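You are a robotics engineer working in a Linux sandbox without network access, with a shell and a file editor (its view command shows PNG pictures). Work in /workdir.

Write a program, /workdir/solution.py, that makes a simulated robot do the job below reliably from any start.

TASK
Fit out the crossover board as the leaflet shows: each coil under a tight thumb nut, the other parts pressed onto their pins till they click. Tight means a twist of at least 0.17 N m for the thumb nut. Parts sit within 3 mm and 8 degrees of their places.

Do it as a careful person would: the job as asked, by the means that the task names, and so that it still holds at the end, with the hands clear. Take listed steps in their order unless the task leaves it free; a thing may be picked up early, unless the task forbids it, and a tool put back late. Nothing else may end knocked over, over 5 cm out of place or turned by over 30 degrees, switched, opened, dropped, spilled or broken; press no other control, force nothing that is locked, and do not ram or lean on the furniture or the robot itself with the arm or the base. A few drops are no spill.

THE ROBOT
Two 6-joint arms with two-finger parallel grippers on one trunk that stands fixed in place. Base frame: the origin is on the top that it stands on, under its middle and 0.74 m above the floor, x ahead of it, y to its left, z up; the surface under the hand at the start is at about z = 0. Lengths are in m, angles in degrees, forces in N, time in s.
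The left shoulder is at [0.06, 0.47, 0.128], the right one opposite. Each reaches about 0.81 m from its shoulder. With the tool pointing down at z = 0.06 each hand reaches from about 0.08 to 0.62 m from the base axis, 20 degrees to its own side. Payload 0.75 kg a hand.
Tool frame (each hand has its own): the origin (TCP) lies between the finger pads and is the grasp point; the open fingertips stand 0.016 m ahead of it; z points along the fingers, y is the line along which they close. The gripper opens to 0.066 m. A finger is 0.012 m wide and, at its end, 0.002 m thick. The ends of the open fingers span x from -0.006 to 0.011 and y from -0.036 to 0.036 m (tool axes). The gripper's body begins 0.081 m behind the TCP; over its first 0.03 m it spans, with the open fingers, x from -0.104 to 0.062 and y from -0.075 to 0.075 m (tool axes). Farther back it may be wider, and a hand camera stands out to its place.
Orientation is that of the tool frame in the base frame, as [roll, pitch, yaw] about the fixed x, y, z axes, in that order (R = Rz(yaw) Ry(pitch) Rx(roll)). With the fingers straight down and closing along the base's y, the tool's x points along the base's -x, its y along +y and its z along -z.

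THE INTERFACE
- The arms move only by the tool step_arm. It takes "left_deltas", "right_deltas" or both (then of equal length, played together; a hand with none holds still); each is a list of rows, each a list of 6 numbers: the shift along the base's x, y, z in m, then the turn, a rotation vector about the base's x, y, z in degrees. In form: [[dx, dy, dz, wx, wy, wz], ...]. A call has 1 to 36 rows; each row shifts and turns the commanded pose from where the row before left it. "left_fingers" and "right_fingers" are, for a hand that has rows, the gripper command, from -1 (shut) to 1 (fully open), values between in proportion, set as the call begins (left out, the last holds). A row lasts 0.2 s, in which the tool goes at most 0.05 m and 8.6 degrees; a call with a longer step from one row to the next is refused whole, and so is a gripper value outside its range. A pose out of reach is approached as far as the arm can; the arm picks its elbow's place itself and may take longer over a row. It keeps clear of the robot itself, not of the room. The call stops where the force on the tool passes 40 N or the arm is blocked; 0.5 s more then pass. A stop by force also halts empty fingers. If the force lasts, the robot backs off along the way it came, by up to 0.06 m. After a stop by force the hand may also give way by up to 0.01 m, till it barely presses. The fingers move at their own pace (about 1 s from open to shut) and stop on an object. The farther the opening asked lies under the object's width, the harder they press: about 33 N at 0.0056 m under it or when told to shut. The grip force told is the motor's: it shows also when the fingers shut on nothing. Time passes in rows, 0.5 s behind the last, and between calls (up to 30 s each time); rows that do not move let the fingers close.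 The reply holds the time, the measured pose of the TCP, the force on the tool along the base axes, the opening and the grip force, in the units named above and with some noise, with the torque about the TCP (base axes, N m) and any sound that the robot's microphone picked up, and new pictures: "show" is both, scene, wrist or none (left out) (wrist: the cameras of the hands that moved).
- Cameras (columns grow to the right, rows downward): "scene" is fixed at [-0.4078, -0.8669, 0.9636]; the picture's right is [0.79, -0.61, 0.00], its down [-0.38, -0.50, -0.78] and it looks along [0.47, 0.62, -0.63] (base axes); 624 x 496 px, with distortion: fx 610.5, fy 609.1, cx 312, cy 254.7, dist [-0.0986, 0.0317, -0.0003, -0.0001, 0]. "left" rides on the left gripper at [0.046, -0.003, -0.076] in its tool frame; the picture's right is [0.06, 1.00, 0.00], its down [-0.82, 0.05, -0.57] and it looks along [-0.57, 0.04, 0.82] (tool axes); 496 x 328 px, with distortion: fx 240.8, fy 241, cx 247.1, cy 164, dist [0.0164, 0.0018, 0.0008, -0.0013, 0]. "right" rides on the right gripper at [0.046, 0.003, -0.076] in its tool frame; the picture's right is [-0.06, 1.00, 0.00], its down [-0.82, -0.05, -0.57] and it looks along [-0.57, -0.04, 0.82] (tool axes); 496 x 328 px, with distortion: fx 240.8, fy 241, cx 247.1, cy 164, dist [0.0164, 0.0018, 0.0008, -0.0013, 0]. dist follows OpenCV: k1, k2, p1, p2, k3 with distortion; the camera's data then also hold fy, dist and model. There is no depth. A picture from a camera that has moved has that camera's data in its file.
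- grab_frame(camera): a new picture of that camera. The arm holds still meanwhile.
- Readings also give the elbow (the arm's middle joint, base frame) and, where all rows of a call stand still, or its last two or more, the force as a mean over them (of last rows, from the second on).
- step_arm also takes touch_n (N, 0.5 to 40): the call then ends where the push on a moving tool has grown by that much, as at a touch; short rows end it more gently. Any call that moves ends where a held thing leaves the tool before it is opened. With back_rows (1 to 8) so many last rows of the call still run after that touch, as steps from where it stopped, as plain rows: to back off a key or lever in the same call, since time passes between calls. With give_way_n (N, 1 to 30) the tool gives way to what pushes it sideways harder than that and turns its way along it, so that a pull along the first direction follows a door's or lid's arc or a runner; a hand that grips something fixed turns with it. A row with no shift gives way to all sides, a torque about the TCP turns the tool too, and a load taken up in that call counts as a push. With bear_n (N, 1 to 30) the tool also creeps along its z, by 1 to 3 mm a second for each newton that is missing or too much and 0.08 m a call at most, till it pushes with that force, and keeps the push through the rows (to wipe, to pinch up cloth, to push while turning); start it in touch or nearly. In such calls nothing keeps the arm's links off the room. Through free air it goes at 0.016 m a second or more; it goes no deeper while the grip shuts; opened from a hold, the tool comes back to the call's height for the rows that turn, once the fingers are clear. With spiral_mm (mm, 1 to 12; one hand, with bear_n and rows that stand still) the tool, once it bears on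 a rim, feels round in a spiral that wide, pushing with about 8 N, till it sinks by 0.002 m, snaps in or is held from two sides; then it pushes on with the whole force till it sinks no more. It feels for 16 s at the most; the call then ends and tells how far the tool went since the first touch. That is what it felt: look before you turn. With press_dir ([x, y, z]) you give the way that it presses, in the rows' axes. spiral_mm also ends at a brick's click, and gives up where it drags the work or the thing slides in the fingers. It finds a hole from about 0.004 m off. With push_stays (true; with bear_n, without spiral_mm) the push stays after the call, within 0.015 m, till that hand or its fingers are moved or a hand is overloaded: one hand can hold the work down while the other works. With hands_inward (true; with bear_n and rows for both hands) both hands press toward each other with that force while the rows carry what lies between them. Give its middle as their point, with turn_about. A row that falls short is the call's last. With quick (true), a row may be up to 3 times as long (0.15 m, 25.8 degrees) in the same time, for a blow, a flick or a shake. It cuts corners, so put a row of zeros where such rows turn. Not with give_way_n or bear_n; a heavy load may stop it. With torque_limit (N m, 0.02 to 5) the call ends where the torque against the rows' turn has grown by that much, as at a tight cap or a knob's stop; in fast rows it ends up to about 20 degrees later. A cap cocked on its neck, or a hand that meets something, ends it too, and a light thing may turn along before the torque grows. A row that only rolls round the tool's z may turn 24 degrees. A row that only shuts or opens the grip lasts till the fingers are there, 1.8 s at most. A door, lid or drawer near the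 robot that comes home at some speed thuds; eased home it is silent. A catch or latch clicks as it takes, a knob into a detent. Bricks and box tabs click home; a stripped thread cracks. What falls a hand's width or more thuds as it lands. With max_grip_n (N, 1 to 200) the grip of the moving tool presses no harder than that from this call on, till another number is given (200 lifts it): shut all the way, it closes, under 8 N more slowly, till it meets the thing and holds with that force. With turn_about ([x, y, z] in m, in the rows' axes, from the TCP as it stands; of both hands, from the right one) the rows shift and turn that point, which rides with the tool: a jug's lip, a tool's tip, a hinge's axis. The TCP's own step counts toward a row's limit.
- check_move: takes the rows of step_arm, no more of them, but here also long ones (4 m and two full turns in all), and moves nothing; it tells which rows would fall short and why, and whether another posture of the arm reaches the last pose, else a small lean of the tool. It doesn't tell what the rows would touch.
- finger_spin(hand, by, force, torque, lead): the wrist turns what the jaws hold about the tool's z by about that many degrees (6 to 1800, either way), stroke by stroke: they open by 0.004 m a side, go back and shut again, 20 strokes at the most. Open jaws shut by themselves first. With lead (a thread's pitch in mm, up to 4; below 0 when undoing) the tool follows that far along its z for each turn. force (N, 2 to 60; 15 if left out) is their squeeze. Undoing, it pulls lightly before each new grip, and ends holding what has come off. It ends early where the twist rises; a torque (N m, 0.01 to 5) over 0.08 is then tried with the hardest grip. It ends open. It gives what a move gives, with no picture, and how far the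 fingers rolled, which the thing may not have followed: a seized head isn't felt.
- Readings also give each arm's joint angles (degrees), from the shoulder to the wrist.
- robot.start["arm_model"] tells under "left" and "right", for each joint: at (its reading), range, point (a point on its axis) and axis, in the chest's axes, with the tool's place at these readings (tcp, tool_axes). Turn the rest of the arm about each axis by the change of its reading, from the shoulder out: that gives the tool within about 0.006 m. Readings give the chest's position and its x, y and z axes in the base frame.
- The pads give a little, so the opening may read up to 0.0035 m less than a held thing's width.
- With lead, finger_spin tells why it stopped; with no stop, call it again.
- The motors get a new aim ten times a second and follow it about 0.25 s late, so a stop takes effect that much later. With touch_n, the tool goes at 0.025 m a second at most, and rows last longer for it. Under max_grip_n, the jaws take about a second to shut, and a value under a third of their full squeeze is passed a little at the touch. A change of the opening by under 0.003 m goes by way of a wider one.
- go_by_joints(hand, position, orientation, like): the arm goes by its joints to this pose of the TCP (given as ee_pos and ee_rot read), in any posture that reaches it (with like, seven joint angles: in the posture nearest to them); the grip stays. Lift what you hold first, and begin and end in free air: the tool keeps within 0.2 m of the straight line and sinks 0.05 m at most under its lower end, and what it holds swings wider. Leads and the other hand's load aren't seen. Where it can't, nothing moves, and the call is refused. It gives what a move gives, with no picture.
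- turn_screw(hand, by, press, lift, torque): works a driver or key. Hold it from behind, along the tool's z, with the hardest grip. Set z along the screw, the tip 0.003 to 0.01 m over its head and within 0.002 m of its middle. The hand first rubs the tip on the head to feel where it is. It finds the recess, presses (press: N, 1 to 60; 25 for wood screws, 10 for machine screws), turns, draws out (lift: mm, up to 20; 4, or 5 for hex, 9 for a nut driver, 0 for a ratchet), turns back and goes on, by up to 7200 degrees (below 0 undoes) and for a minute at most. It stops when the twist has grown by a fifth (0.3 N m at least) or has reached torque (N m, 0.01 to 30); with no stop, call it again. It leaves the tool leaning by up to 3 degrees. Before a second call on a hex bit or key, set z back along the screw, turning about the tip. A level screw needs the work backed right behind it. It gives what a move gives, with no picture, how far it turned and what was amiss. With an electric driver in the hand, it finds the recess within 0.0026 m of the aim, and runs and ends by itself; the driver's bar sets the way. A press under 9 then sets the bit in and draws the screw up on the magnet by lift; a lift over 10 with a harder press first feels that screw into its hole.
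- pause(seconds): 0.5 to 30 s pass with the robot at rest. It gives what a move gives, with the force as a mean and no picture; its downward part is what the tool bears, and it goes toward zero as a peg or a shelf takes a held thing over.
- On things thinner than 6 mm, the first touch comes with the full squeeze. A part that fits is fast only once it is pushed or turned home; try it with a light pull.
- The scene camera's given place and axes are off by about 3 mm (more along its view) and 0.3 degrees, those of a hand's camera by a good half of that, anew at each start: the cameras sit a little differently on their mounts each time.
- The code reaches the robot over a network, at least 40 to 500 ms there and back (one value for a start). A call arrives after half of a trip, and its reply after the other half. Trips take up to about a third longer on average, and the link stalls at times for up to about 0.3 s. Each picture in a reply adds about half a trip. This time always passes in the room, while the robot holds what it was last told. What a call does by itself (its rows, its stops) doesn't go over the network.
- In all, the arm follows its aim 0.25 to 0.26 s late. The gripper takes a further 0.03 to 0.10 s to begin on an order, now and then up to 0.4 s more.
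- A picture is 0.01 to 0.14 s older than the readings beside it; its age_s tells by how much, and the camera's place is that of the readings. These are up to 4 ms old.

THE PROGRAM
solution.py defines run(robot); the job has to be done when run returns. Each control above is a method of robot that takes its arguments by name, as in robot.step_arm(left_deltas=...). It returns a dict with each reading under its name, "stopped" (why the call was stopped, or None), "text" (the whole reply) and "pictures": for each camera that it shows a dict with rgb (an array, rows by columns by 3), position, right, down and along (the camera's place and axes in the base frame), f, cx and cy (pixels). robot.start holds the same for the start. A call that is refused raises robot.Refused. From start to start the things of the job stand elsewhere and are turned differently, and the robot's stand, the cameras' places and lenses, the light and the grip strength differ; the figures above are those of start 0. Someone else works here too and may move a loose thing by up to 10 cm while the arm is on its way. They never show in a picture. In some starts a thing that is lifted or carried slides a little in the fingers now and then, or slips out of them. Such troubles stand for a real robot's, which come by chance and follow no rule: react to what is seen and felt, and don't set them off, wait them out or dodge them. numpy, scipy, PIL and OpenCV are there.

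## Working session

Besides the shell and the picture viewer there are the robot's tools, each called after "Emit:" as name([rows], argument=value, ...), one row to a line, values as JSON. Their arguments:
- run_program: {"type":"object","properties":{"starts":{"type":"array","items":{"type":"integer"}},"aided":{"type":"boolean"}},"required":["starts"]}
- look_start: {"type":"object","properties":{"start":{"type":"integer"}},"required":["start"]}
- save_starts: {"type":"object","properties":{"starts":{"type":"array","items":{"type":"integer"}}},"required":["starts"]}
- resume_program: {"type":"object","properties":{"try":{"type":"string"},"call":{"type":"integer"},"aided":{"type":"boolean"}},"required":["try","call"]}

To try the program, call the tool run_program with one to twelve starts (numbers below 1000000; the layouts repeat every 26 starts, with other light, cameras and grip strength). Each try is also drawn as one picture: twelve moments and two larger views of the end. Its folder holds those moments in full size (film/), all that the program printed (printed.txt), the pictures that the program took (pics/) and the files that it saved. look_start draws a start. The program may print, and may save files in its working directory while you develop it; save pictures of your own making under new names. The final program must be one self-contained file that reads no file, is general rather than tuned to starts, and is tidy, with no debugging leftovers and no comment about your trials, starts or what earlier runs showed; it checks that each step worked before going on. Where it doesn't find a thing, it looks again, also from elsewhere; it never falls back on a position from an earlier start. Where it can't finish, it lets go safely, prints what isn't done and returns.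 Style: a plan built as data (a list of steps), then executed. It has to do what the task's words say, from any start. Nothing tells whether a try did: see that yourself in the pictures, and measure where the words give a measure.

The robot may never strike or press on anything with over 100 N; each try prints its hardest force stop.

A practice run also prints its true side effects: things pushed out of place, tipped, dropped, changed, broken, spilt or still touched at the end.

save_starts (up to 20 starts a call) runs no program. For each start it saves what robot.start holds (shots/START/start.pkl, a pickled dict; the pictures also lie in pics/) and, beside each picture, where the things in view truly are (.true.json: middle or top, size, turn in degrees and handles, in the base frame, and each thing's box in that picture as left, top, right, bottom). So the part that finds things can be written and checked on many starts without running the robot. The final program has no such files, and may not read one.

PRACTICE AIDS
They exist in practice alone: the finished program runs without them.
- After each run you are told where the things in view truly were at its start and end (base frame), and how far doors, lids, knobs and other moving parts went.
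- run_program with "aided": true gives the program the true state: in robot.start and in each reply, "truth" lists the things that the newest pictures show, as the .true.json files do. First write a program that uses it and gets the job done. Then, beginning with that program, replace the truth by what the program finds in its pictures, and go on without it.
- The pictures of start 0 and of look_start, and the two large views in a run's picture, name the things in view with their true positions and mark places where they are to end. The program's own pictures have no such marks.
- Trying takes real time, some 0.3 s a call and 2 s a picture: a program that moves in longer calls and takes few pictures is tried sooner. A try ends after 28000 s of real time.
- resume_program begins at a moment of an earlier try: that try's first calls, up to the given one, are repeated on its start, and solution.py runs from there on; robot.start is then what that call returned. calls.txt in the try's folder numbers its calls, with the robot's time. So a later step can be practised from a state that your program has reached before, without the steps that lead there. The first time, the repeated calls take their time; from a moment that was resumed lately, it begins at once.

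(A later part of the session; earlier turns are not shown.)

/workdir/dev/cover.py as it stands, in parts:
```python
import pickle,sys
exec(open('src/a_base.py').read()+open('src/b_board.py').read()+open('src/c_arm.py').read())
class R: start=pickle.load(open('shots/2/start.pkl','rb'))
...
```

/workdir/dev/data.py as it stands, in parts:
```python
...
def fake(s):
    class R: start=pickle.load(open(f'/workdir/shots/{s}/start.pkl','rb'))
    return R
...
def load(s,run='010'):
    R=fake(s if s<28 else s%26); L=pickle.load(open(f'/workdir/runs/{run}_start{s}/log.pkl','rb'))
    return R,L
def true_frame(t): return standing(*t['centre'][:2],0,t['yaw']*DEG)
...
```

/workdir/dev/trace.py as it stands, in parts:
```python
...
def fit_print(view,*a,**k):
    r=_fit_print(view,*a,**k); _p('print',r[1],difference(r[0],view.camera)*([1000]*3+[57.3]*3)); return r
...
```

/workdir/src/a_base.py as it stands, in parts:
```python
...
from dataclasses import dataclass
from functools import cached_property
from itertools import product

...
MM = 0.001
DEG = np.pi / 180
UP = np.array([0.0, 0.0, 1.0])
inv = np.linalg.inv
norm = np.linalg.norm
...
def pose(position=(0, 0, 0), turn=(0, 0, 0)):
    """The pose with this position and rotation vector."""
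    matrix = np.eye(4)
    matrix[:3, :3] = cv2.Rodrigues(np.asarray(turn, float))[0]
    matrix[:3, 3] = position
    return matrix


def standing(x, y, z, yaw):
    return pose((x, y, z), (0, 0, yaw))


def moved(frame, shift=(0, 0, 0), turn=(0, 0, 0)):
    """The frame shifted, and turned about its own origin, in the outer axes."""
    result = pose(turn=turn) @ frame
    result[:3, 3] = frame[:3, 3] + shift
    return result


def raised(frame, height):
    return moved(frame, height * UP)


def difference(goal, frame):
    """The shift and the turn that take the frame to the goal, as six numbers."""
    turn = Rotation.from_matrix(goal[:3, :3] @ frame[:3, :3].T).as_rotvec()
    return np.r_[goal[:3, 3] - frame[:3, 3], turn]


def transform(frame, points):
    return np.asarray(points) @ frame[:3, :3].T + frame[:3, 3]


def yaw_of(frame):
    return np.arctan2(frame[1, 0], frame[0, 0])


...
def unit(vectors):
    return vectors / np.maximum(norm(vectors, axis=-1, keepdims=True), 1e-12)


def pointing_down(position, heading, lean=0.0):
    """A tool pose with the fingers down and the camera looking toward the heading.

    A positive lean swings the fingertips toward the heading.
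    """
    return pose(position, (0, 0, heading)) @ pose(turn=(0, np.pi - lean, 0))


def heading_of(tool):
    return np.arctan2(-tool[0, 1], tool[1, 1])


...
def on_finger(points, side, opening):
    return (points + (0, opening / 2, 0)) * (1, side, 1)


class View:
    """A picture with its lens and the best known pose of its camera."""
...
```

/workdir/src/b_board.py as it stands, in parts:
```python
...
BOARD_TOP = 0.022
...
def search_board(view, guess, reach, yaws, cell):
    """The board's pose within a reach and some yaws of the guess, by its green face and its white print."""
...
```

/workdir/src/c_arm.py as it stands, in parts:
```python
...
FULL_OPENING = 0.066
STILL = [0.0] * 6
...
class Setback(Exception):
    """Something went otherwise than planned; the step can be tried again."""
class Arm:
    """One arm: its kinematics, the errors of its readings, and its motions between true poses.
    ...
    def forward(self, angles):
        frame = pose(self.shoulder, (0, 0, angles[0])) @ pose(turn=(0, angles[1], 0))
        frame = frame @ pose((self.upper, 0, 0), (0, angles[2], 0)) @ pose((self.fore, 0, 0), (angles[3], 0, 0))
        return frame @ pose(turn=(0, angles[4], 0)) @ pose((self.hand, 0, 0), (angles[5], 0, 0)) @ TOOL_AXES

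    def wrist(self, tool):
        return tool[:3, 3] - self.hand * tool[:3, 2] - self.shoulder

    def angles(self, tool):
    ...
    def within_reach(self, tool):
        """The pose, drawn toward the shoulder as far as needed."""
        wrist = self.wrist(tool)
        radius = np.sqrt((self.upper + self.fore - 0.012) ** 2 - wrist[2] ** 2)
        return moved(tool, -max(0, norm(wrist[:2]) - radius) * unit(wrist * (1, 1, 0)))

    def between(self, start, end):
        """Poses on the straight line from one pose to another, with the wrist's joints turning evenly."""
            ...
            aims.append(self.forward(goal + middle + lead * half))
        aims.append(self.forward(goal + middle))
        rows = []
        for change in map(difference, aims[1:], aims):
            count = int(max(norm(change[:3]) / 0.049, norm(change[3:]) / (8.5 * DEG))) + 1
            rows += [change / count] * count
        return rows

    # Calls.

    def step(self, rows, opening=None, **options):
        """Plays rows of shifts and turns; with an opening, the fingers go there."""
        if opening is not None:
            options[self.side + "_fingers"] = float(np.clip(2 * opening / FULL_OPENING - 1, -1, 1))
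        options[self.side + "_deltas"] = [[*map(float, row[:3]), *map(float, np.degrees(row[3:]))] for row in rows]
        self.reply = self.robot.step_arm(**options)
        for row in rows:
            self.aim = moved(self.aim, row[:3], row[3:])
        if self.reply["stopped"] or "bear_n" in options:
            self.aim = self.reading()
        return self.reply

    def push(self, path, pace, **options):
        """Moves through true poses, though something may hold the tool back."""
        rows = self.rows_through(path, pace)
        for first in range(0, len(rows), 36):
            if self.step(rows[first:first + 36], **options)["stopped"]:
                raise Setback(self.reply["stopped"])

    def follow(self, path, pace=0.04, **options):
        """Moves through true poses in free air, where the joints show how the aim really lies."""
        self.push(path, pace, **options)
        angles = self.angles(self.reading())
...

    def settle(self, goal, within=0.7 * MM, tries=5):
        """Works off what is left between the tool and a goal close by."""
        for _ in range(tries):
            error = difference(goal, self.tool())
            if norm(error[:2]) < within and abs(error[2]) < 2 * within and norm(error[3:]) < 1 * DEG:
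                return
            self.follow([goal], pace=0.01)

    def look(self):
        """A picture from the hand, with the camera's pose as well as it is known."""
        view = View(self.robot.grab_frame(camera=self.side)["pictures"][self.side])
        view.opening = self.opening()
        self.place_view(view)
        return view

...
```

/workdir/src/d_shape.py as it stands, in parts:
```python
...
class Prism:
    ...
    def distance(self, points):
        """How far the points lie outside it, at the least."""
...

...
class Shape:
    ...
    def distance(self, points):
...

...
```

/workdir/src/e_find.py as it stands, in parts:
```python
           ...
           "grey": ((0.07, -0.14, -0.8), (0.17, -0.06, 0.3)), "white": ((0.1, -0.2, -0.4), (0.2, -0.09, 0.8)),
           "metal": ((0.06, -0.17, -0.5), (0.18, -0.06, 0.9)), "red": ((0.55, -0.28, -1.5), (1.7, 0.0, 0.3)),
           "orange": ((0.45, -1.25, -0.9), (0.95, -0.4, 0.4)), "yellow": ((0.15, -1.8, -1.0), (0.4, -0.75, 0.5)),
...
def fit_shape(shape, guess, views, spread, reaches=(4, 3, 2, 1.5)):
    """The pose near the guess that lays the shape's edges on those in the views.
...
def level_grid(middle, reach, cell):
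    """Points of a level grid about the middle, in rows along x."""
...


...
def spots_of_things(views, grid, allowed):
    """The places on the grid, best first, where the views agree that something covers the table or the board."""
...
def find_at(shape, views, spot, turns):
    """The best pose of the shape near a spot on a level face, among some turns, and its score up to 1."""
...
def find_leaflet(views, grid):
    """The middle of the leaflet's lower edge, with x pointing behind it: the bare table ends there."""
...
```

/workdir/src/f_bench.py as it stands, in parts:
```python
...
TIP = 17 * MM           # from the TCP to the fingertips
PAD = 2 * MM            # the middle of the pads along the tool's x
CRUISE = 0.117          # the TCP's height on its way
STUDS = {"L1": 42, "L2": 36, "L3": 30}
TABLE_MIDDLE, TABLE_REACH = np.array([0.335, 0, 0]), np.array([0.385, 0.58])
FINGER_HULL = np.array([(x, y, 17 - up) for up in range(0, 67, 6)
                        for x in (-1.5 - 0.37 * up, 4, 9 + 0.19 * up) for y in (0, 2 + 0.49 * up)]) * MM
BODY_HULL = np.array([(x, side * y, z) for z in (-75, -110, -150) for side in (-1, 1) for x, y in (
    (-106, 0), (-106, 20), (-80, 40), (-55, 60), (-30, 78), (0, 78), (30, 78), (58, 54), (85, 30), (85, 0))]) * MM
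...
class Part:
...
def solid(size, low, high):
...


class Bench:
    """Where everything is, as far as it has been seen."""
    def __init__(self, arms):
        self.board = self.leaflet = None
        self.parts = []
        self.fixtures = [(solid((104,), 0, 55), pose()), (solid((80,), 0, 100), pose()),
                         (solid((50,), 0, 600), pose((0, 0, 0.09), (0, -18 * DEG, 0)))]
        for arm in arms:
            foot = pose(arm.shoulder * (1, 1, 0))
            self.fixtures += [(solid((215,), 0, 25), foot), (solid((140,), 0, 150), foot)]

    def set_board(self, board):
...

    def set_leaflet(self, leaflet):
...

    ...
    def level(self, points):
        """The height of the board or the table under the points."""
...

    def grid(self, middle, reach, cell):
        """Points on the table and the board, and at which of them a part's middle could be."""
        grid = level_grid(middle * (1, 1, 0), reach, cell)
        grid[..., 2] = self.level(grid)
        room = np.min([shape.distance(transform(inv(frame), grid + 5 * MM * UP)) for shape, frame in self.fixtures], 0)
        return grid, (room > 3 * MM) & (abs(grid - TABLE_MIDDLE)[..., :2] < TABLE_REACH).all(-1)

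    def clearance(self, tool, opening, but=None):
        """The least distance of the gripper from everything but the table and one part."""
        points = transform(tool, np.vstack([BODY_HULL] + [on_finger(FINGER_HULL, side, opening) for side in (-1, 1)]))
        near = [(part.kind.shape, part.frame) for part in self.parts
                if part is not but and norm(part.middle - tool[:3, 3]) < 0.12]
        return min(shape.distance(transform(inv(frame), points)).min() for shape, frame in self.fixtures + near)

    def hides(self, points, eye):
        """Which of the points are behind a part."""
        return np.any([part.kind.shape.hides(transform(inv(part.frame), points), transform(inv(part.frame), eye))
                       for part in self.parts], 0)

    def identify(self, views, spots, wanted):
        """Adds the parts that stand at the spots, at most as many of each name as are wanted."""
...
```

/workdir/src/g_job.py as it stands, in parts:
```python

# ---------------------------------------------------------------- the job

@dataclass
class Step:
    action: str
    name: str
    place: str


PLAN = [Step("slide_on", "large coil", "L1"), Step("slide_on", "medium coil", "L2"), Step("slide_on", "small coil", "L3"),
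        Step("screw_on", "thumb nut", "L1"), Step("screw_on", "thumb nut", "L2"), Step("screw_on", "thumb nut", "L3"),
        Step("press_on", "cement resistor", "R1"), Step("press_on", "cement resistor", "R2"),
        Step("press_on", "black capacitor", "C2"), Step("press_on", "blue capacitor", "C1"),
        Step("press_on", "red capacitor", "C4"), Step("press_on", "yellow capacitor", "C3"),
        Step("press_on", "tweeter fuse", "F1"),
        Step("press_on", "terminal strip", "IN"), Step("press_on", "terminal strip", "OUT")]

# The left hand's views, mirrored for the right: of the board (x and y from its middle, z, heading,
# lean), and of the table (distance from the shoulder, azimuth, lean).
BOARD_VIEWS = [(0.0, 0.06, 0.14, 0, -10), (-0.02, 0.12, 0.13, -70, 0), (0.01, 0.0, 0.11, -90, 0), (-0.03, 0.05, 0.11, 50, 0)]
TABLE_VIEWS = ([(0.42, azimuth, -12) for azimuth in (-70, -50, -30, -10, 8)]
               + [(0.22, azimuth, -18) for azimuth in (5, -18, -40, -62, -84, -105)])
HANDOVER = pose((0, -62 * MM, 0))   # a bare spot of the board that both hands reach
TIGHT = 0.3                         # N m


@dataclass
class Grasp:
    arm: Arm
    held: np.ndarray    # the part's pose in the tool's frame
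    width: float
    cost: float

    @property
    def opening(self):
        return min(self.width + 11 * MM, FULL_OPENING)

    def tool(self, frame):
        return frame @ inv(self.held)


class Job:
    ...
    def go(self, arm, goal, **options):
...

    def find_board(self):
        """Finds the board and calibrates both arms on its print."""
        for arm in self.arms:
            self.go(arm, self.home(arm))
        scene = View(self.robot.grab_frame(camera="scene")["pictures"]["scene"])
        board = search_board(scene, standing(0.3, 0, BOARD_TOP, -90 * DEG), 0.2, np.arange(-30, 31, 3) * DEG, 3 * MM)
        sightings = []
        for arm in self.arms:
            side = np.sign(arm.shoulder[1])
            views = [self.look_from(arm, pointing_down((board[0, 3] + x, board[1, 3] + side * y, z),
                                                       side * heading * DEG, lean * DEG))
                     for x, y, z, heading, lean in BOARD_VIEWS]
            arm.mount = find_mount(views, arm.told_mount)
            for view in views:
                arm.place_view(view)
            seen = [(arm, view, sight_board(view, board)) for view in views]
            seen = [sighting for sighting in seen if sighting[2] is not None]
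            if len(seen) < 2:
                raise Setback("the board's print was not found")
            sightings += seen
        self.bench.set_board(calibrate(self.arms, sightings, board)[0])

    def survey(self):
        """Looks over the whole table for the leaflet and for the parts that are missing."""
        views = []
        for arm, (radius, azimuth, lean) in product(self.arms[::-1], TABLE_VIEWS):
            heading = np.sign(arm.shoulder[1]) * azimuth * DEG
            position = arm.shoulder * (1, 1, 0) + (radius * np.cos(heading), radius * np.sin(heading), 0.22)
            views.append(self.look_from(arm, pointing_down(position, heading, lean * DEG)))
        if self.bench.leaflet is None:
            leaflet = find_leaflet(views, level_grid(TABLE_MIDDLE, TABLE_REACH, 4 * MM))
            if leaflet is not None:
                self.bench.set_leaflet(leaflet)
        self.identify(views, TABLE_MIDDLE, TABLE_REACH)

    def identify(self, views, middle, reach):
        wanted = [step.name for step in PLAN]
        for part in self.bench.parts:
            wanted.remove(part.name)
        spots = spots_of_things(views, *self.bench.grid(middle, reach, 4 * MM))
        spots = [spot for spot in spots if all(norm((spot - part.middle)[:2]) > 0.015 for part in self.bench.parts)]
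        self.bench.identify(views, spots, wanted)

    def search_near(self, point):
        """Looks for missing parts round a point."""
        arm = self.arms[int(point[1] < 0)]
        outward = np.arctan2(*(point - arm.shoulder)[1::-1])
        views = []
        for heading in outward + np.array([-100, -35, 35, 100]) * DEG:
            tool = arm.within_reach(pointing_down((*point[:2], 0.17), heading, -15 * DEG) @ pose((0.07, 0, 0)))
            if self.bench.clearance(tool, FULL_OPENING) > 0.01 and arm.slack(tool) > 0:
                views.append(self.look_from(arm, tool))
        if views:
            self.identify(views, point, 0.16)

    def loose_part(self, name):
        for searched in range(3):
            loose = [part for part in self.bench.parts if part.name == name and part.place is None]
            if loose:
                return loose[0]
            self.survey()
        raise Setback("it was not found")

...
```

View /workdir/v/f.png

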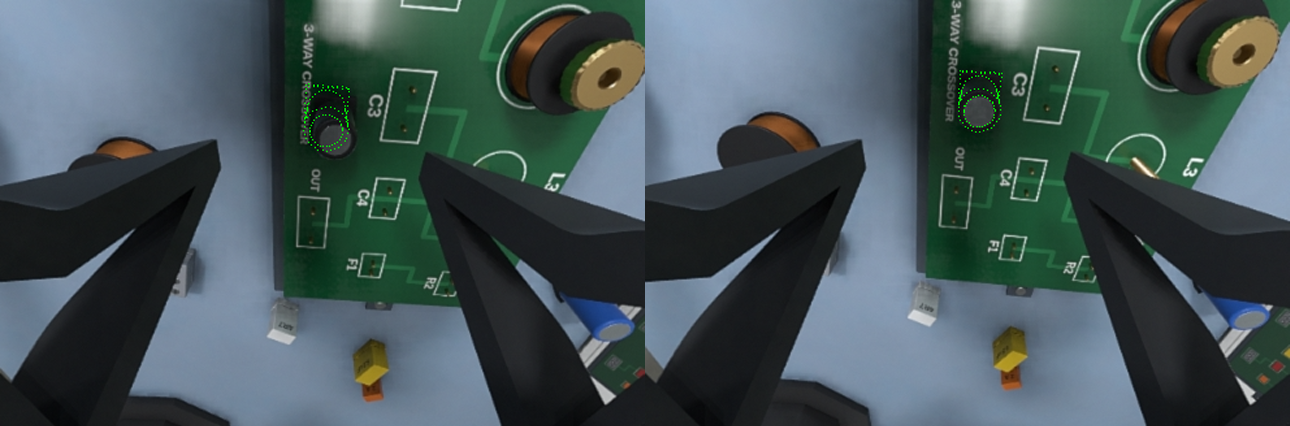

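```bash
cd /workdir; python3 - <<'E'
s=open('src/e_find.py').read()
s=s.replace('"metal": ((0.06, -0.17, -0.5), (0.18, -0.06, 0.9))','"metal": ((0.04, -0.17, -2.0), (0.18, -0.04, 0.9))')
open('src/e_find.py','w').write(s)
s=open('src/c_arm.py').read()
a=s.index("    def settle(self"); b=s.index("    def look(self):")
s=s[:a]+'''    def settle(self, goal, within=1.0 * MM, tries=4):
        """Works off what is left between the tool and a goal close by."""
        for _ in range(tries):
            error = difference(goal, self.tool())
            if norm(error[:2]) < within and abs(error[2]) < 2 * within and norm(error[3:]) < 1 * DEG:
                return
            self.follow([goal], pace=0.01)

    def lower(self, tool, beyond=0.0):
        """Goes down to a pose, or a little beyond. Returns how far above the pose the tool has stayed."""
        self.push([raised(tool, -beyond)], 0.005)
        return self.tool()[2, 3] - tool[2, 3]

    def bear(self, force, **options):
        """Presses downward with the force. Tells whether something clicked."""
        return "snap" in self.step([STILL] * 4, bear_n=force, press_dir=[0, 0, -1], **options)["text"]

    def roll(self, angle, pace, **options):
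        """Turns the last joint alone to the angle."""
        turn = angle - self.angles(self.aim)[5]
        count = int(abs(turn) / pace) + 1
        return self.step([np.r_[0, 0, 0, self.aim[:3, 2] * turn / count]] * count, **options)

    def can_follow(self, path):
        """Asks the robot whether the arm keeps clear of its own body on the path."""
        aims = [self.aim] + [self.forward(self.angles(tool) - self.offsets) for tool in path[::-4][::-1]]
        return "fall short" not in self.robot.check_move(**self.deltas(map(difference, aims[1:], aims)))["text"]

'''+s[b:]
s=s.replace('''        options[self.side + "_deltas"] = [[*map(float, row[:3]), *map(float, np.degrees(row[3:]))] for row in rows]
        self.reply = self.robot.step_arm(**options)''','''        self.reply = self.robot.step_arm(**self.deltas(rows), **options)''')
s=s.replace('''    # Calls.

''','''    # Calls.

    def deltas(self, rows):
        return {self.side + "_deltas": [[*map(float, row[:3]), *map(float, np.degrees(row[3:]))] for row in rows]}

''')
open('src/c_arm.py','w').write(s)
E
cat > src/g_plan.py <<'E'


# ---------------------------------------------------------------- choosing grasps

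BARE_SPOT = pose((0, -62 * MM, 0))      # on the board, where both hands reach


@dataclass(eq=False)
class Grasp:
    arm: Arm
    held: np.ndarray    # the part's pose in the tool's frame
    width: float
    cost: float

    @property
    def opening(self):
        return min(self.width + 11 * MM, FULL_OPENING)

    def tool(self, frame):
        return frame @ inv(self.held)


@dataclass
class Move:
    """A part taken with a grasp to a goal: its place, or a spot from which it gets there more easily."""
    cost: float
    part: Part
    grasp: Grasp
    goal: np.ndarray
    is_last: bool


class Planner:
    def __init__(self, arms, bench):
        self.arms, self.bench = arms, bench

    def cost(self, grasp, part, frame):
        """How awkward the grasp is with the part at this pose; infinite if it can't be done."""
        tool = grasp.tool(frame)
        slack = min(grasp.arm.slack(tool), grasp.arm.slack(raised(tool, 0.04)))
        if slack < 8 * MM:
            return np.inf
        room = self.bench.clearance(tool, grasp.opening, part)
        if room < 1 * MM:
            return np.inf
        return (max(0, 12 - room / MM) ** 2 / 8 + max(0, 25 - slack / MM) / 3
                + abs(grasp.arm.angles(tool)[5]) / np.pi)

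    def grasps(self, part, frame, leans):
        """The ways to grip the part where it stands, the best first."""
        kind, grasps = part.kind, []
        step = 90 if kind.period else 20
        for arm, turn, lean, (rank, grip) in product(self.arms, range(0, 360, step), leans, enumerate(kind.grips)):
            tips = pointing_down(grip * UP, turn * DEG, lean * DEG)
            lengthwise = kind.is_box and turn % 180 != 0
            grasp = Grasp(arm, inv(tips @ pose((-PAD * bool(kind.period), 0, -TIP))), kind.size[int(not lengthwise)],
                          rank + 3 * lengthwise + abs(lean) / 5)
            grasp.cost += self.cost(grasp, part, frame)
            if np.isfinite(grasp.cost):
                grasps.append(grasp)
        return sorted(grasps, key=lambda grasp: grasp.cost)

    @staticmethod
    def turned(frame, step):
        """The frame turned about the vertical by each multiple of the step."""
        return [moved(frame, turn=yaw * UP) for yaw in np.arange(0, 6.2, step)]

    def direct(self, part, frame, place):
        """The moves that take the part from this pose straight to its place, the best first."""
        moves = [Move(grasp.cost + self.cost(grasp, part, goal), part, grasp, goal, True)
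                 for grasp in self.grasps(part, frame, (0,)) for goal in self.turned(place, part.kind.period or 60 * DEG)]
        return sorted((move for move in moves if np.isfinite(move.cost)), key=lambda move: move.cost)

    def free_spots(self, part):
        """Some places with room to put the part down, the nearest to the board first."""
        points = self.bench.grid(self.bench.board[:3, 3], (0.24, 0.33), 0.02)[0].reshape(-1, 3)
        points = points[(points[:, 2] == 0) & (self.bench.room(points + 5 * MM * UP, part) > 0.045)]
        spots = [(self.bench.board @ BARE_SPOT)[:3, 3]]
        for point in sorted(points, key=lambda point: norm(point - spots[0])):
            if len(spots) < 7 and min(norm(point - spot) for spot in spots) > 0.07:
                spots.append(point)
        others = [other for other in self.bench.parts if other is not part]
        return [spot for spot in spots if all(
            norm((spot - other.middle)[:2]) > (other.kind.size[1] + part.kind.size[0]) / 2 + 0.012 for other in others)]

    def relays(self, part, place, grasps):
        """The moves to free spots from which the part goes straight to its place, the best first."""
        moves = []
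        for spot in self.free_spots(part):
            for goal in self.turned(pose(spot) @ standing(0, 0, 0, yaw_of(place)), part.kind.period / 2 or 2 * np.pi):
                ways = [(grasp.cost + self.cost(grasp, part, turned), grasp, turned) for grasp in grasps[:12]
                        for turned in self.turned(goal, 2 * np.pi if part.kind.period else 60 * DEG)]
                ways = [way for way in ways if np.isfinite(way[0])]
                for onward in self.direct(part, goal, place)[:1] if ways else ():
                    extra = RELAY + onward.cost + 10 * norm(spot - place[:3, 3])
                    moves += [Move(cost + extra, part, grasp, turned, False) for cost, grasp, turned in ways]
            if len(moves) > 30:
                break
        return sorted(moves, key=lambda move: move.cost)

    def moves(self, parts, place):
        """The next moves that bring one of the parts toward the place, the best first."""
        moves = [move for part in parts for move in self.direct(part, part.frame, place)]
        moves.sort(key=lambda move: move.cost)
        yield from (move for move in moves if move.cost < RELAY)
        moves = [move for move in moves if move.cost >= RELAY]
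        for part in parts:
            moves += self.relays(part, place, self.grasps(part, part.frame, (0, 15, -15, 30, -30)))
        yield from sorted(moves, key=lambda move: move.cost)
E
sed -i 's/^BARE_SPOT = .*/&\nRELAY = 9                               # the cost of putting a part down on its way/' src/g_plan.py
git init -q 2>/dev/null; mv src/g_job.py src/h_job.py
python3 - <<'E'
s=open('/workdir/src/f_bench.py').read()
a=s.index("    def grid(self"); b=s.index("    def hides(self")
s=s[:a]+'''    def grid(self, middle, reach, cell):
        """Points on the table and the board, and at which of them a part's middle could be."""
        grid = level_grid(middle * (1, 1, 0), reach, cell)
        grid[..., 2] = self.level(grid)
        room = np.min([shape.distance(transform(inv(frame), grid + 5 * MM * UP)) for shape, frame in self.fixtures], 0)
        return grid, (room > 3 * MM) & (abs(grid - TABLE_MIDDLE)[..., :2] < TABLE_REACH).all(-1)

    def room(self, points, but=None):
        """How far the points are from everything but the table and one part."""
        low, high = points.min(0) - 0.06, points.max(0) + 0.06
        near = [(part.kind.shape, part.frame) for part in self.parts
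                if part is not but and (low < part.middle).all() and (part.middle < high).all()]
        return np.min([shape.distance(transform(inv(frame), points)) for shape, frame in self.fixtures + near], 0)

    def clearance(self, tool, opening, but=None):
        """The least distance of the gripper from everything but the table and one part."""
        hull = np.vstack([BODY_HULL] + [on_finger(FINGER_HULL, side, opening) for side in (-1, 1)])
        return self.room(transform(tool, hull), but).min()

'''+s[b:]
s=s.replace("(solid((215,), 0, 25), foot), (solid((140,), 0, 150), foot)]","(solid((215,), 0, 25), foot), (solid((140,), 0, 80), foot), (solid((120,), 0, 160), foot)]")
open('/workdir/src/f_bench.py','w').write(s)
s=open('/workdir/src/h_job.py').read()
a=s.index("    def find_board(self):"); b=s.index("    def survey(self):")
find_board=s[a:b]
open('/workdir/src/h_job.py','w').write('''

# ---------------------------------------------------------------- the job

@dataclass
class Step:
    action: str
    name: str
    place: str


PLAN = [Step("slide_on", "large coil", "L1"),
        Step("slide_on", "medium coil", "L2"),
        Step("slide_on", "small coil", "L3"),
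        Step("slide_on", "thumb nut", "L1"), Step("tighten", "thumb nut", "L1"),
        Step("slide_on", "thumb nut", "L2"), Step("tighten", "thumb nut", "L2"),
        Step("slide_on", "thumb nut", "L3"), Step("tighten", "thumb nut", "L3"),
        Step("press_on", "cement resistor", "R1"),
        Step("press_on", "cement resistor", "R2"),
        Step("press_on", "black capacitor", "C2"),
        Step("press_on", "blue capacitor", "C1"),
        Step("press_on", "red capacitor", "C4"),
        Step("press_on", "yellow capacitor", "C3"),
        Step("press_on", "tweeter fuse", "F1"),
        Step("press_on", "terminal strip", "IN"),
        Step("press_on", "terminal strip", "OUT")]

# The left hand's views, mirrored for the right: of the board (x and y from its middle, z, heading,
# lean), and of the table (distance from the shoulder, azimuth, lean).
BOARD_VIEWS = [(0.0, 0.06, 0.14, 0, -10), (-0.02, 0.12, 0.13, -70, 0), (0.01, 0.0, 0.11, -90, 0), (-0.03, 0.05, 0.11, 50, 0)]
TABLE_VIEWS = ([(0.42, azimuth, -12) for azimuth in (-70, -50, -30, -10, 8)]
               + [(0.22, azimuth, -18) for azimuth in (5, -18, -40, -62, -84, -105)])
FREE_STUD = 14 * MM     # what a coil leaves of its stud
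THREAD = 6 * MM         # how far above the coil a nut meets the thread
STROKE = 155 * DEG      # the last joint's swing to either side
TIGHT = 0.28            # N m as read, with the wrist's friction


class Job:
    def __init__(self, robot):
        self.robot = robot
        self.arms = [Arm(robot, side) for side in ("left", "right")]
        self.bench = Bench(self.arms)
        self.planner = Planner(self.arms, self.bench)
        self.surveys = 0

    # Getting about.

    @staticmethod
    def home(arm):
        return pointing_down((0.28, 0.85 * arm.shoulder[1], 0.16), 0)

    def make_way(self, arm):
        for other in self.arms:
            if other is not arm and norm((other.tool() - self.home(other))[:3, 3]) > 0.04:
                other.follow(self.route(other, self.home(other)))

    def route(self, arm, goal):
        """A path to the goal over everything, with a bend if something tall is in between."""
        height = CRUISE if arm.load is None else max(CRUISE, CRUISE - 0.028 + arm.held[2, 3])
        start, end = (arm.within_reach(raised(tool, max(0, height - tool[2, 3]))) for tool in (arm.tool(), goal))
        hub = np.array([0.27, 0.4 * arm.shoulder[1], max(start[2, 3], end[2, 3])])
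        stops = [moved(tool, hub - tool[:3, 3], (0, 0, arm.angles(pointing_down(hub, 0))[0] - arm.angles(tool)[0]))
                 for tool in (start, end)]
        paths = [[tool for a, b in zip(way, way[1:]) for tool in arm.between(a, b)]
                 for way in ([start, end], [start, stops[0], end], [start, stops[1], end], [start, *stops, end])]
        path = max(paths, key=lambda tools: min(
            [0.03] + [self.bench.clearance(tool, arm.opening(), arm.load) for tool in tools[:-1]]))
        return [start, *path, goal]

    def travel(self, arm, goal, **options):
        self.make_way(arm)
        arm.follow(self.route(arm, goal), **options)

    def can_reach(self, arm, goal):
        """Whether the arm gets to the goal, with a margin toward its own shoulder."""
        self.make_way(arm)
        return arm.can_follow(self.route(arm, moved(goal, -4 * MM * unit(arm.wrist(goal) * (1, 1, 0)))))

    def look_from(self, arm, tool):
        self.travel(arm, arm.within_reach(tool), opening=FULL_OPENING)
        return arm.look()

    # Finding things.

'''+find_board.replace("self.go(arm, self.home(arm))","arm.follow(self.route(arm, self.home(arm)))")+'''    def survey(self):
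        """Looks over the whole table, each time from other places, for the leaflet and the missing parts."""
        views, offset = [], (0, -9, 7)[self.surveys % 3]
        self.surveys += 1
        for arm, (radius, azimuth, lean) in product(self.arms[::-1], TABLE_VIEWS):
            heading = np.sign(arm.shoulder[1]) * (azimuth + offset) * DEG
            position = arm.shoulder * (1, 1, 0) + (radius * np.cos(heading), radius * np.sin(heading), 0.22)
            views.append(self.look_from(arm, pointing_down(position, heading, lean * DEG)))
        if self.bench.leaflet is None:
            leaflet = find_leaflet(views, level_grid(TABLE_MIDDLE, TABLE_REACH, 4 * MM))
            if leaflet is not None:
                self.bench.set_leaflet(leaflet)
        self.identify(views, TABLE_MIDDLE, TABLE_REACH)

    def search_near(self, point):
        """Looks for missing parts round a point."""
        arm = self.arms[int(point[1] < 0)]
        outward = np.arctan2(*(point - arm.shoulder)[1::-1])
        views = []
        for heading in outward + np.array([-100, -35, 35, 100]) * DEG:
            tool = arm.within_reach(pointing_down((*point[:2], 0.17), heading, -15 * DEG) @ pose((0.07, 0, 0)))
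            if self.bench.clearance(tool, FULL_OPENING) > 0.01 and arm.slack(tool) > 0 and self.can_reach(arm, tool):
                views.append(self.look_from(arm, tool))
        if views:
            self.identify(views, point, 0.16)

    def identify(self, views, middle, reach):
        wanted = [step.name for step in PLAN if step.action != "tighten"]
        for part in self.bench.parts:
            wanted.remove(part.name)
        spots = spots_of_things(views, *self.bench.grid(middle, reach, 4 * MM))
        spots = [spot for spot in spots if all(norm((spot - part.middle)[:2]) > 0.015 for part in self.bench.parts)]
        self.bench.identify(views, spots, wanted)

    def loose_parts(self, name):
        for searches in range(3):
            if searches:
                self.survey()
            loose = [part for part in self.bench.parts if part.name == name and part.place is None]
            if loose:
                return loose
        raise Setback("it was not found")

    def inspect(self, arm, part, tool):
        """Measures the part's pose from above a tool pose. Returns how far it is from where it was thought."""
        view = self.look_from(arm, raised(tool, part.kind.size[2] + 0.035))
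        yaws = (0, -12, 12) if part.kind.period else (0,)
        turns = [moved(part.frame, -part.frame[:3, 3], yaw * DEG * UP) for yaw in yaws]
        score, frame = find_at(part.kind.shape, [view], part.frame[:3, 3], turns)
        if score < 0.5:
            self.lose(part)
            raise Setback("it was not where it had been")
        shift, part.frame = norm((frame - part.frame)[:3, 3]), frame
        return shift

    def lose(self, part):
        self.bench.parts.remove(part)
        self.search_near(part.middle)

    # Handling.

    def fetch(self, name, place):
        """Ends with such a part in a hand that can put it on the place. Returns the arm and the part's goal."""
        for _ in range(6):
            moves = islice(self.planner.moves(self.loose_parts(name), place), 200)
            reaches = cache(lambda grasp, part: self.can_reach(grasp.arm, grasp.tool(part.frame)))
            move = next((move for move in moves if reaches(move.grasp, move.part)), None)
            if move is None:
                raise Setback("there is no room to grip it")
            part, grasp = move.part, move.grasp
            shift = self.inspect(grasp.arm, part, grasp.tool(part.frame))
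            if shift > 0.012 or np.isinf(self.planner.cost(grasp, part, part.frame)):
                continue
            self.grip(grasp, part)
            if move.is_last:
                return grasp.arm, move.goal
            self.set_down(grasp.arm, move.goal)
        raise Setback("it could not be brought to its place")

    def grip(self, grasp, part):
        arm, tool = grasp.arm, grasp.tool(part.frame)
        above = raised(tool, part.kind.size[2] + 8 * MM - (tool[2, 3] - TIP - part.frame[2, 3]))
        arm.follow([above], pace=0.01, opening=grasp.opening)
        arm.settle(above, within=1.5 * MM)
        if arm.lower(tool) > 5 * MM:
            raise Setback("the fingers met something on their way down")
        arm.settle(tool, tries=3)
        arm.step([STILL], opening=0)
        if abs(arm.opening() + 1.2 * MM - grasp.width) > 2.5 * MM:
            arm.step([STILL], opening=grasp.opening)
            raise Setback("the fingers missed it")
        arm.load, arm.held = part, inv(arm.tool()) @ part.frame
        arm.held[1, 3] = 0
        arm.follow([raised(arm.tool(), 0.03)], pace=0.008)

    def hover(self, arm, goal, height):
        """Brings the held part over its goal. Returns the tool's pose that puts it there."""
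        self.travel(arm, raised(goal @ inv(arm.held), height + 14 * MM))
        view = arm.look()
        self.in_hand(arm, view)
        arm.load.frame = view.tool @ arm.held
        camera, agreeing, _ = fit_print(view, self.bench.board, np.array([3 * MM] * 3 + [0.6 * DEG] * 3),
                                        lambda points: self.bench.hides(points, view.camera[:3, 3]))
        tool = (view.camera @ inv(camera) if agreeing > 30 else np.eye(4)) @ goal @ inv(arm.held)
        arm.follow([raised(tool, height)], pace=0.006)
        arm.settle(raised(tool, height))
        return tool

    def in_hand(self, arm, view):
        """The held part's pose in the tool's frame, from the hand's picture."""
        close = copy(view)
        close.camera, close.free = arm.mount, np.ones_like(view.free)
        spread = np.array([3 * MM, 0.4 * MM, 3 * MM, 1 * DEG, 6 * DEG, 2 * DEG])
        return fit_shape(arm.load.kind.shape, arm.held, [close], spread, (10, 7, 5, 3, 2, 1.5))

    def release(self, arm):
        """Opens the fingers a little and takes them straight up."""
        tool, arm.load = arm.tool(), None
        arm.push([tool], 0.005, opening=min(arm.opening() + 11 * MM, FULL_OPENING))
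        arm.follow([raised(tool, 0.02), arm.within_reach(raised(tool, max(0.04, CRUISE - tool[2, 3])))], pace=0.015)

    def set_down(self, arm, goal):
        part = arm.load
        arm.lower(self.hover(arm, goal, 8 * MM), 2 * MM)
        part.frame = moved(goal, (arm.tool() @ arm.held - goal)[:3, 3] * (1, 1, 0))
        self.release(arm)

    def leave_on(self, arm, goal, place):
        """Lets go of the part on its place, and sees that it stays there."""
        part, tool = arm.load, goal @ inv(arm.held)
        part.frame, part.place = goal, place
        self.release(arm)
        self.inspect(arm, part, tool)

    # The three kinds of step.

    def slide_on(self, step):
        top = raised(self.bench.place(step.place), STUDS[step.place] * MM)
        depth = FREE_STUD - THREAD if step.name == "thumb nut" else STUDS[step.place] * MM
        arm, goal = self.fetch(step.name, raised(top, -depth))
        tool = self.hover(arm, goal, depth + 4 * MM)
        if arm.lower(raised(tool, depth - 7 * MM), 1 * MM) > 3.5 * MM:
            arm.bear(7, spiral_mm=4)
        if arm.lower(tool, 2 * MM) > depth / 2:
            raise Setback("it did not go onto its stud")
        self.leave_on(arm, goal, step.place)

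    def tighten(self, step):
        nut = next((part for part in self.bench.parts if (part.name, part.place) == (step.name, step.place)), None)
        if nut is None:
            raise Setback("it is not on its stud")
        nut.frame = raised(self.bench.place(step.place), STUDS[step.place] * MM - FREE_STUD)
        centre = nut.frame[:3, 3] + (nut.kind.grips[0] + TIP) * UP
        arm = max(self.arms, key=lambda arm: arm.slack(pointing_down(centre, 0)))
        tool = pointing_down(centre, arm.angles(pointing_down(centre, 0))[0] + STROKE)
        gap = nut.kind.size[0] + 11 * MM
        self.travel(arm, raised(tool, 0.025), opening=gap)
        arm.settle(raised(tool, 0.025), within=1.5 * MM)
        if arm.lower(tool) > 5 * MM:
            raise Setback("the fingers met something on their way down")
        try:
            for _ in range(12):
                arm.settle(tool, within=1.2 * MM, tries=2)
                arm.step([STILL], opening=0)
                if abs(arm.opening() + 1.2 * MM - nut.kind.size[0]) > 3 * MM:
                    raise Setback("the fingers missed it")
                arm.lower(arm.tool(), 2 * MM)
                if arm.roll(STROKE, 9 * DEG, torque_limit=0.12)["stopped"] and self.pull_tight(arm):
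                    return
                arm.push([pointing_down(centre, heading_of(arm.tool()))], 0.005, opening=gap)
                arm.roll(-STROKE, 20 * DEG)
            raise Setback("it did not get tight")
        finally:
            self.release(arm)

    def pull_tight(self, arm):
        """Turns on in small steps. Tells whether the twist got high, or stayed as high as the fingers hold."""
        arm.push([arm.tool()], 0.005)
        twists = [0, 0]
        for angle in np.arange(arm.angles(arm.aim)[5] + 5 * DEG, STROKE + 12 * DEG, 5 * DEG)[:14]:
            twists.append(arm.roll(angle, 3 * DEG)[arm.side + "_wrist_torque"][2])
            if min(twists[-2:]) > TIGHT - 0.03 and twists[-1] > TIGHT:
                return True
        return len(twists) > 10 and sorted(twists)[-3] > TIGHT - 0.06

    def press_on(self, step):
        arm, goal = self.fetch(step.name, self.bench.place(step.place))
        part, goals = arm.load, [goal, goal]
        if part.kind.period == np.pi / 2:
            grasp = Grasp(arm, arm.held, arm.opening(), 0)
            goals[1] = min((moved(goal, turn=yaw * DEG * UP) for yaw in (-90, 90)),
                           key=lambda frame: self.planner.cost(grasp, part, frame))
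        for goal in goals:
            tool = self.hover(arm, goal, 10 * MM)
            clicked = arm.bear(11, spiral_mm=4)
            for force in (15, 19, 23, 27):
                if not clicked and arm.tool()[2, 3] - tool[2, 3] < 4.5 * MM:
                    clicked = arm.bear(force)
            if clicked:
                self.leave_on(arm, goal, step.place)
                return
            arm.follow([raised(arm.tool(), 0.03)], pace=0.008)
        raise Setback("it did not click")

    # Setbacks.

    def recover(self):
        """Takes the hands up, puts down what they still hold, and looks for what they have lost."""
        for arm in self.arms:
            part, tool = arm.load, arm.tool()
            if part is not None and arm.opening() < 5 * MM:
                arm.load, part.frame = None, tool @ arm.held
            arm.follow([arm.within_reach(raised(tool, max(0.01, CRUISE - tool[2, 3])))], pace=0.01)
            if arm.load is not None:
                grasp = Grasp(arm, arm.held, arm.opening(), 0)
                goals = [goal for spot in self.planner.free_spots(part) for goal in self.planner.turned(pose(spot), 45 * DEG)]
                self.set_down(arm, min(goals, key=lambda goal: self.planner.cost(grasp, part, goal)
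                                       + 10 * norm((goal - tool)[:3, 3])))
            elif part is not None:
                self.lose(part)

    def attempt(self, step):
        """Does the step, with new tries after setbacks. Returns what kept it from being done, if anything."""
        trouble = None
        for _ in range(5):
            try:
                if trouble:
                    self.recover()
                getattr(self, step.action)(step)
                return None
            except Setback as setback:
                trouble = str(setback)
                print(f"{step.name} for {step.place}: {trouble}")
        self.recover()
        return trouble


def run(robot):
    job = Job(robot)
    job.find_board()
    job.survey()
    for step in PLAN:
        job.attempt(step)
    for arm in job.arms:
        job.travel(arm, job.home(arm))
''')
s=open('/workdir/src/a_base.py').read()
s=s.replace("from functools import cached_property\nfrom itertools import product","from functools import cache, cached_property\nfrom itertools import islice, product")
open('/workdir/src/a_base.py','w').write(s)
E
cat > dev/t_plan.py <<'E'
from data import *
import json
def truth(s):
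    R=fake(s); T={}
    for cam in ('scene','left','right'):
        for t in json.load(open(f'/workdir/shots/{s}/pics/000_{cam}.true.json'))['things']: T[(t['name'],tuple(t['centre']))]=t
    return R,list(T.values())
for s in map(int,sys.argv[1:]):
    R,T=truth(s); t0=time.time()
    job=Job(R); b=job.bench
    scene=View(R.start['pictures']['scene'])
    b.set_board(search_board(scene,standing(0.3,0,BOARD_TOP,-90*DEG),0.2,np.arange(-30,31,3)*DEG,3*MM))
    for t in T:
        if t['name'] in KINDS: b.parts.append(Part(t['name'],true_frame(t)))
        if t['name']=='leaflet': y=(t['yaw']+90)*DEG; b.set_leaflet(standing(*t['centre'][:2],0,y)@pose((-0.0965,0,0)))
    out=[]
    for st in PLAN:
        if st.action=='tighten': continue
        place=b.place(st.place)
        if st.name=='thumb nut': place=raised(place,(STUDS[st.place]-8)*MM)
        loose=[p for p in b.parts if p.name==st.name and not p.place]
        if not loose: out.append(st.place+':-'); continue
        o=st.place+':'
        for i in range(4):
            m=next(job.planner.moves(loose,place),None)
            if m is None: o+='NONE'; break
            lean=np.degrees(np.arccos(-m.grasp.held[2,2]))
            o+=f"{m.grasp.arm.side[0]}{m.cost:.0f}"+(f"/{lean:.0f}" if lean>1 else '')+('' if m.is_last else '>' if m.goal[2,3]>0.01 else 'T>'); m.part.frame=m.goal
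            if m.is_last: m.part.place=st.place; break
        out.append(o)
    print(s,' '.join(out),'%.0fs'%(time.time()-t0),flush=True)
E
cd dev; export OMP_NUM_THREADS=1; (python3 t_plan.py $(seq 0 12) > /tmp/a.txt 2>&1 & python3 t_plan.py $(seq 13 25) > /tmp/b.txt 2>&1; wait); cat /tmp/a.txt /tmp/b.txt
```

```text
/workdir/dev/t_plan.py:27: RuntimeWarning: invalid value encountered in arccos
  lean=np.degrees(np.arccos(-m.grasp.held[2,2]))
0 L1:l0 L2:- L3:l35>r16 L1:l1 L2:r0 L3:l19/15T>r1 R1:r1 R2:r1 C2:r0 C1:r15/15>l1 C4:r20/15>r2 C3:r2 F1:r1 IN:r5 OUT:r15 13s
1 L1:l0 L2:l5 L3:l35>r16 L1:l1 L2:l1 L3:l19/15T>r1 R1:r1 R2:r2 C2:r11>l1 C1:r12>l1 C4:r3 C3:r2 F1:r11 IN:r19>l7 OUT:r7 13s
2 L1:l16/15>l0 L2:l5 L3:l34>r16 L1:l1 L2:l1 L3:l32>r11 R1:r7 R2:r11 C2:r11>l1 C1:r12>l1 C4:r1 C3:r2 F1:r2 IN:r18/15T>l5 OUT:r2 21s
3 L1:l0 L2:l5 L3:l34>r16 L1:l1 L2:l1 L3:l32>r11 R1:r1 R2:r2 C2:r12>l1 C1:r12>l1 C4:r1 C3:r3 F1:l16>r2 IN:r11 OUT:r8 25s
4 L1:l0 L2:l5 L3:r10 L1:l1 L2:l1 L3:l6 R1:r2 R2:r2 C2:- C1:r15/15>l1 C4:r1 C3:r4 F1:r1 IN:r4 OUT:r3 12s
5 L1:l0 L2:l5 L3:l34>r16 L1:l1 L2:l1 L3:l32>r11 R1:r1 R2:r15 C2:l1 C1:l5 C4:r2 C3:r1 F1:r1 IN:r10 OUT:r2 18s
6 L1:l0 L2:l7 L3:l9 L1:l1 L2:l1 L3:l1 R1:r2 R2:r8 C2:r14>l1 C1:r16>l1 C4:r2 C3:r17/15>l2 F1:r8 IN:l11 OUT:r2 16s
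7 L1:l0 L2:l5 L3:l34>r16 L1:l1 L2:l1 L3:l36/15>r11 R1:r2 R2:r14 C2:r4 C1:r12>l1 C4:l18/15>r2 C3:r1 F1:r1 IN:r7 OUT:r2 18s
8 L1:l0 L2:l5 L3:l17 L1:l1 L2:l1 L3:- R1:r1 R2:r3 C2:r12>l1 C1:l1 C4:r2 C3:r14>l1 F1:r1 IN:r21>l7 OUT:r2 13s
9 L1:l0 L2:l5 L3:l34>r16 L1:l1 L2:l1 L3:l32>r11 R1:r1 R2:r2 C2:r11>l1 C1:r12>l1 C4:r2 C3:r2 F1:r1 IN:r11 OUT:r3 23s
10 L1:l0 L2:l6 L3:l34>r16 L1:l1 L2:l1 L3:r1 R1:r2 R2:r2 C2:r13>l1 C1:l1 C4:r2 C3:r1 F1:r2 IN:r19>l7 OUT:r19/15T>r2 18s
11 L1:l0 L2:r28/15>r9 L3:l39/15>r16 L1:l1 L2:l2 L3:l36>r11 R1:r2 R2:r16 C2:r0 C1:r8 C4:r2 C3:r2 F1:r5 IN:r5 OUT:r4 15s
12 L1:l0 L2:l5 L3:l8 L1:l1 L2:l1 L3:l36/15>l11 R1:r1 R2:r2 C2:r11>l1 C1:r12>l1 C4:r6 C3:r3 F1:r2 IN:r19>l7 OUT:r2 18s
/workdir/dev/t_plan.py:27: RuntimeWarning: invalid value encountered in arccos
  lean=np.degrees(np.arccos(-m.grasp.held[2,2]))
13 L1:r15/15>l0 L2:l5 L3:l35>r16 L1:l1 L2:l1 L3:l32>r11 R1:r1 R2:r3 C2:r18/30>l1 C1:r12>l1 C4:r1 C3:r1 F1:r2 IN:r19>l7 OUT:r3 19s
14 L1:l8 L2:l5 L3:l34>r16 L1:l1 L2:l1 L3:l32>r11 R1:r2 R2:r2 C2:r11>l1 C1:l6 C4:r1 C3:r1 F1:r1 IN:r19>l7 OUT:r3 13s
15 L1:l0 L2:l5 L3:l8 L1:l1 L2:l2 L3:- R1:r1 R2:r1 C2:r12>l1 C1:r12>l1 C4:r1 C3:r3 F1:- IN:r20>l7 OUT:r8 11s
16 L1:l0 L2:l6 L3:l34>r16 L1:l1 L2:l1 L3:l32>r11 R1:r1 R2:r3 C2:r6 C1:r12>l1 C4:r2 C3:r1 F1:r5 IN:l5 OUT:l23/15T>r3 18s
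17 L1:l0 L2:l5 L3:l8 L1:l1 L2:l6 L3:r18/15T>l1 R1:r1 R2:r2 C2:r15/15>l1 C1:r14>l1 C4:r1 C3:r14>l2 F1:r3 IN:r17T>l5 OUT:r2 19s
18 L1:l0 L2:l5 L3:l34>r16 L1:l1 L2:r1 L3:l35>r11 R1:r1 R2:r2 C2:r0 C1:l5 C4:r12 C3:r1 F1:r1 IN:r5 OUT:r3 15s
19 L1:l0 L2:l5 L3:l8 L1:l1 L2:l2 L3:l8 R1:r2 R2:r26/30T>r1 C2:r11>l0 C1:r12>l1 C4:l3 C3:r3 F1:r1 IN:r19>l7 OUT:r5 15s
20 L1:l0 L2:l5 L3:l9 L1:l1 L2:l1 L3:l2 R1:r1 R2:r2 C2:l0 C1:- C4:r2 C3:l21/30>l1 F1:r2 IN:r20>l7 OUT:r11 12s
21 L1:l0 L2:l5 L3:l34>r16 L1:l1 L2:l1 L3:l32>r11 R1:r1 R2:r4 C2:r12>l1 C1:r12>l1 C4:r2 C3:r2 F1:r1 IN:r19>l7 OUT:r3 23s
22 L1:l0 L2:l8 L3:l17 L1:l1 L2:l1 L3:- R1:r1 R2:r1 C2:r11>l1 C1:r12>l1 C4:r2 C3:r4 F1:- IN:l5 OUT:r2 12s
23 L1:l1 L2:l5 L3:l34>r16 L1:l1 L2:l1 L3:r1 R1:r3 R2:r5 C2:r16/15>l1 C1:r12>l1 C4:r1 C3:r1 F1:r2 IN:r19>l7 OUT:r2 19s
24 L1:l0 L2:l9 L3:r8 L1:l1 L2:l33>r12 L3:l33>r11 R1:r1 R2:- C2:r2 C1:r13>l3 C4:r1 C3:r2 F1:NONE IN:r5 OUT:r6 19s
25 L1:l0 L2:l28/15>l9 L3:l8 L1:l1 L2:l1 L3:l2 R1:r1 R2:r5 C2:r12>l1 C1:r13>l1 C4:r1 C3:r6 F1:r1 IN:r15T>l5 OUT:r3 18s
```

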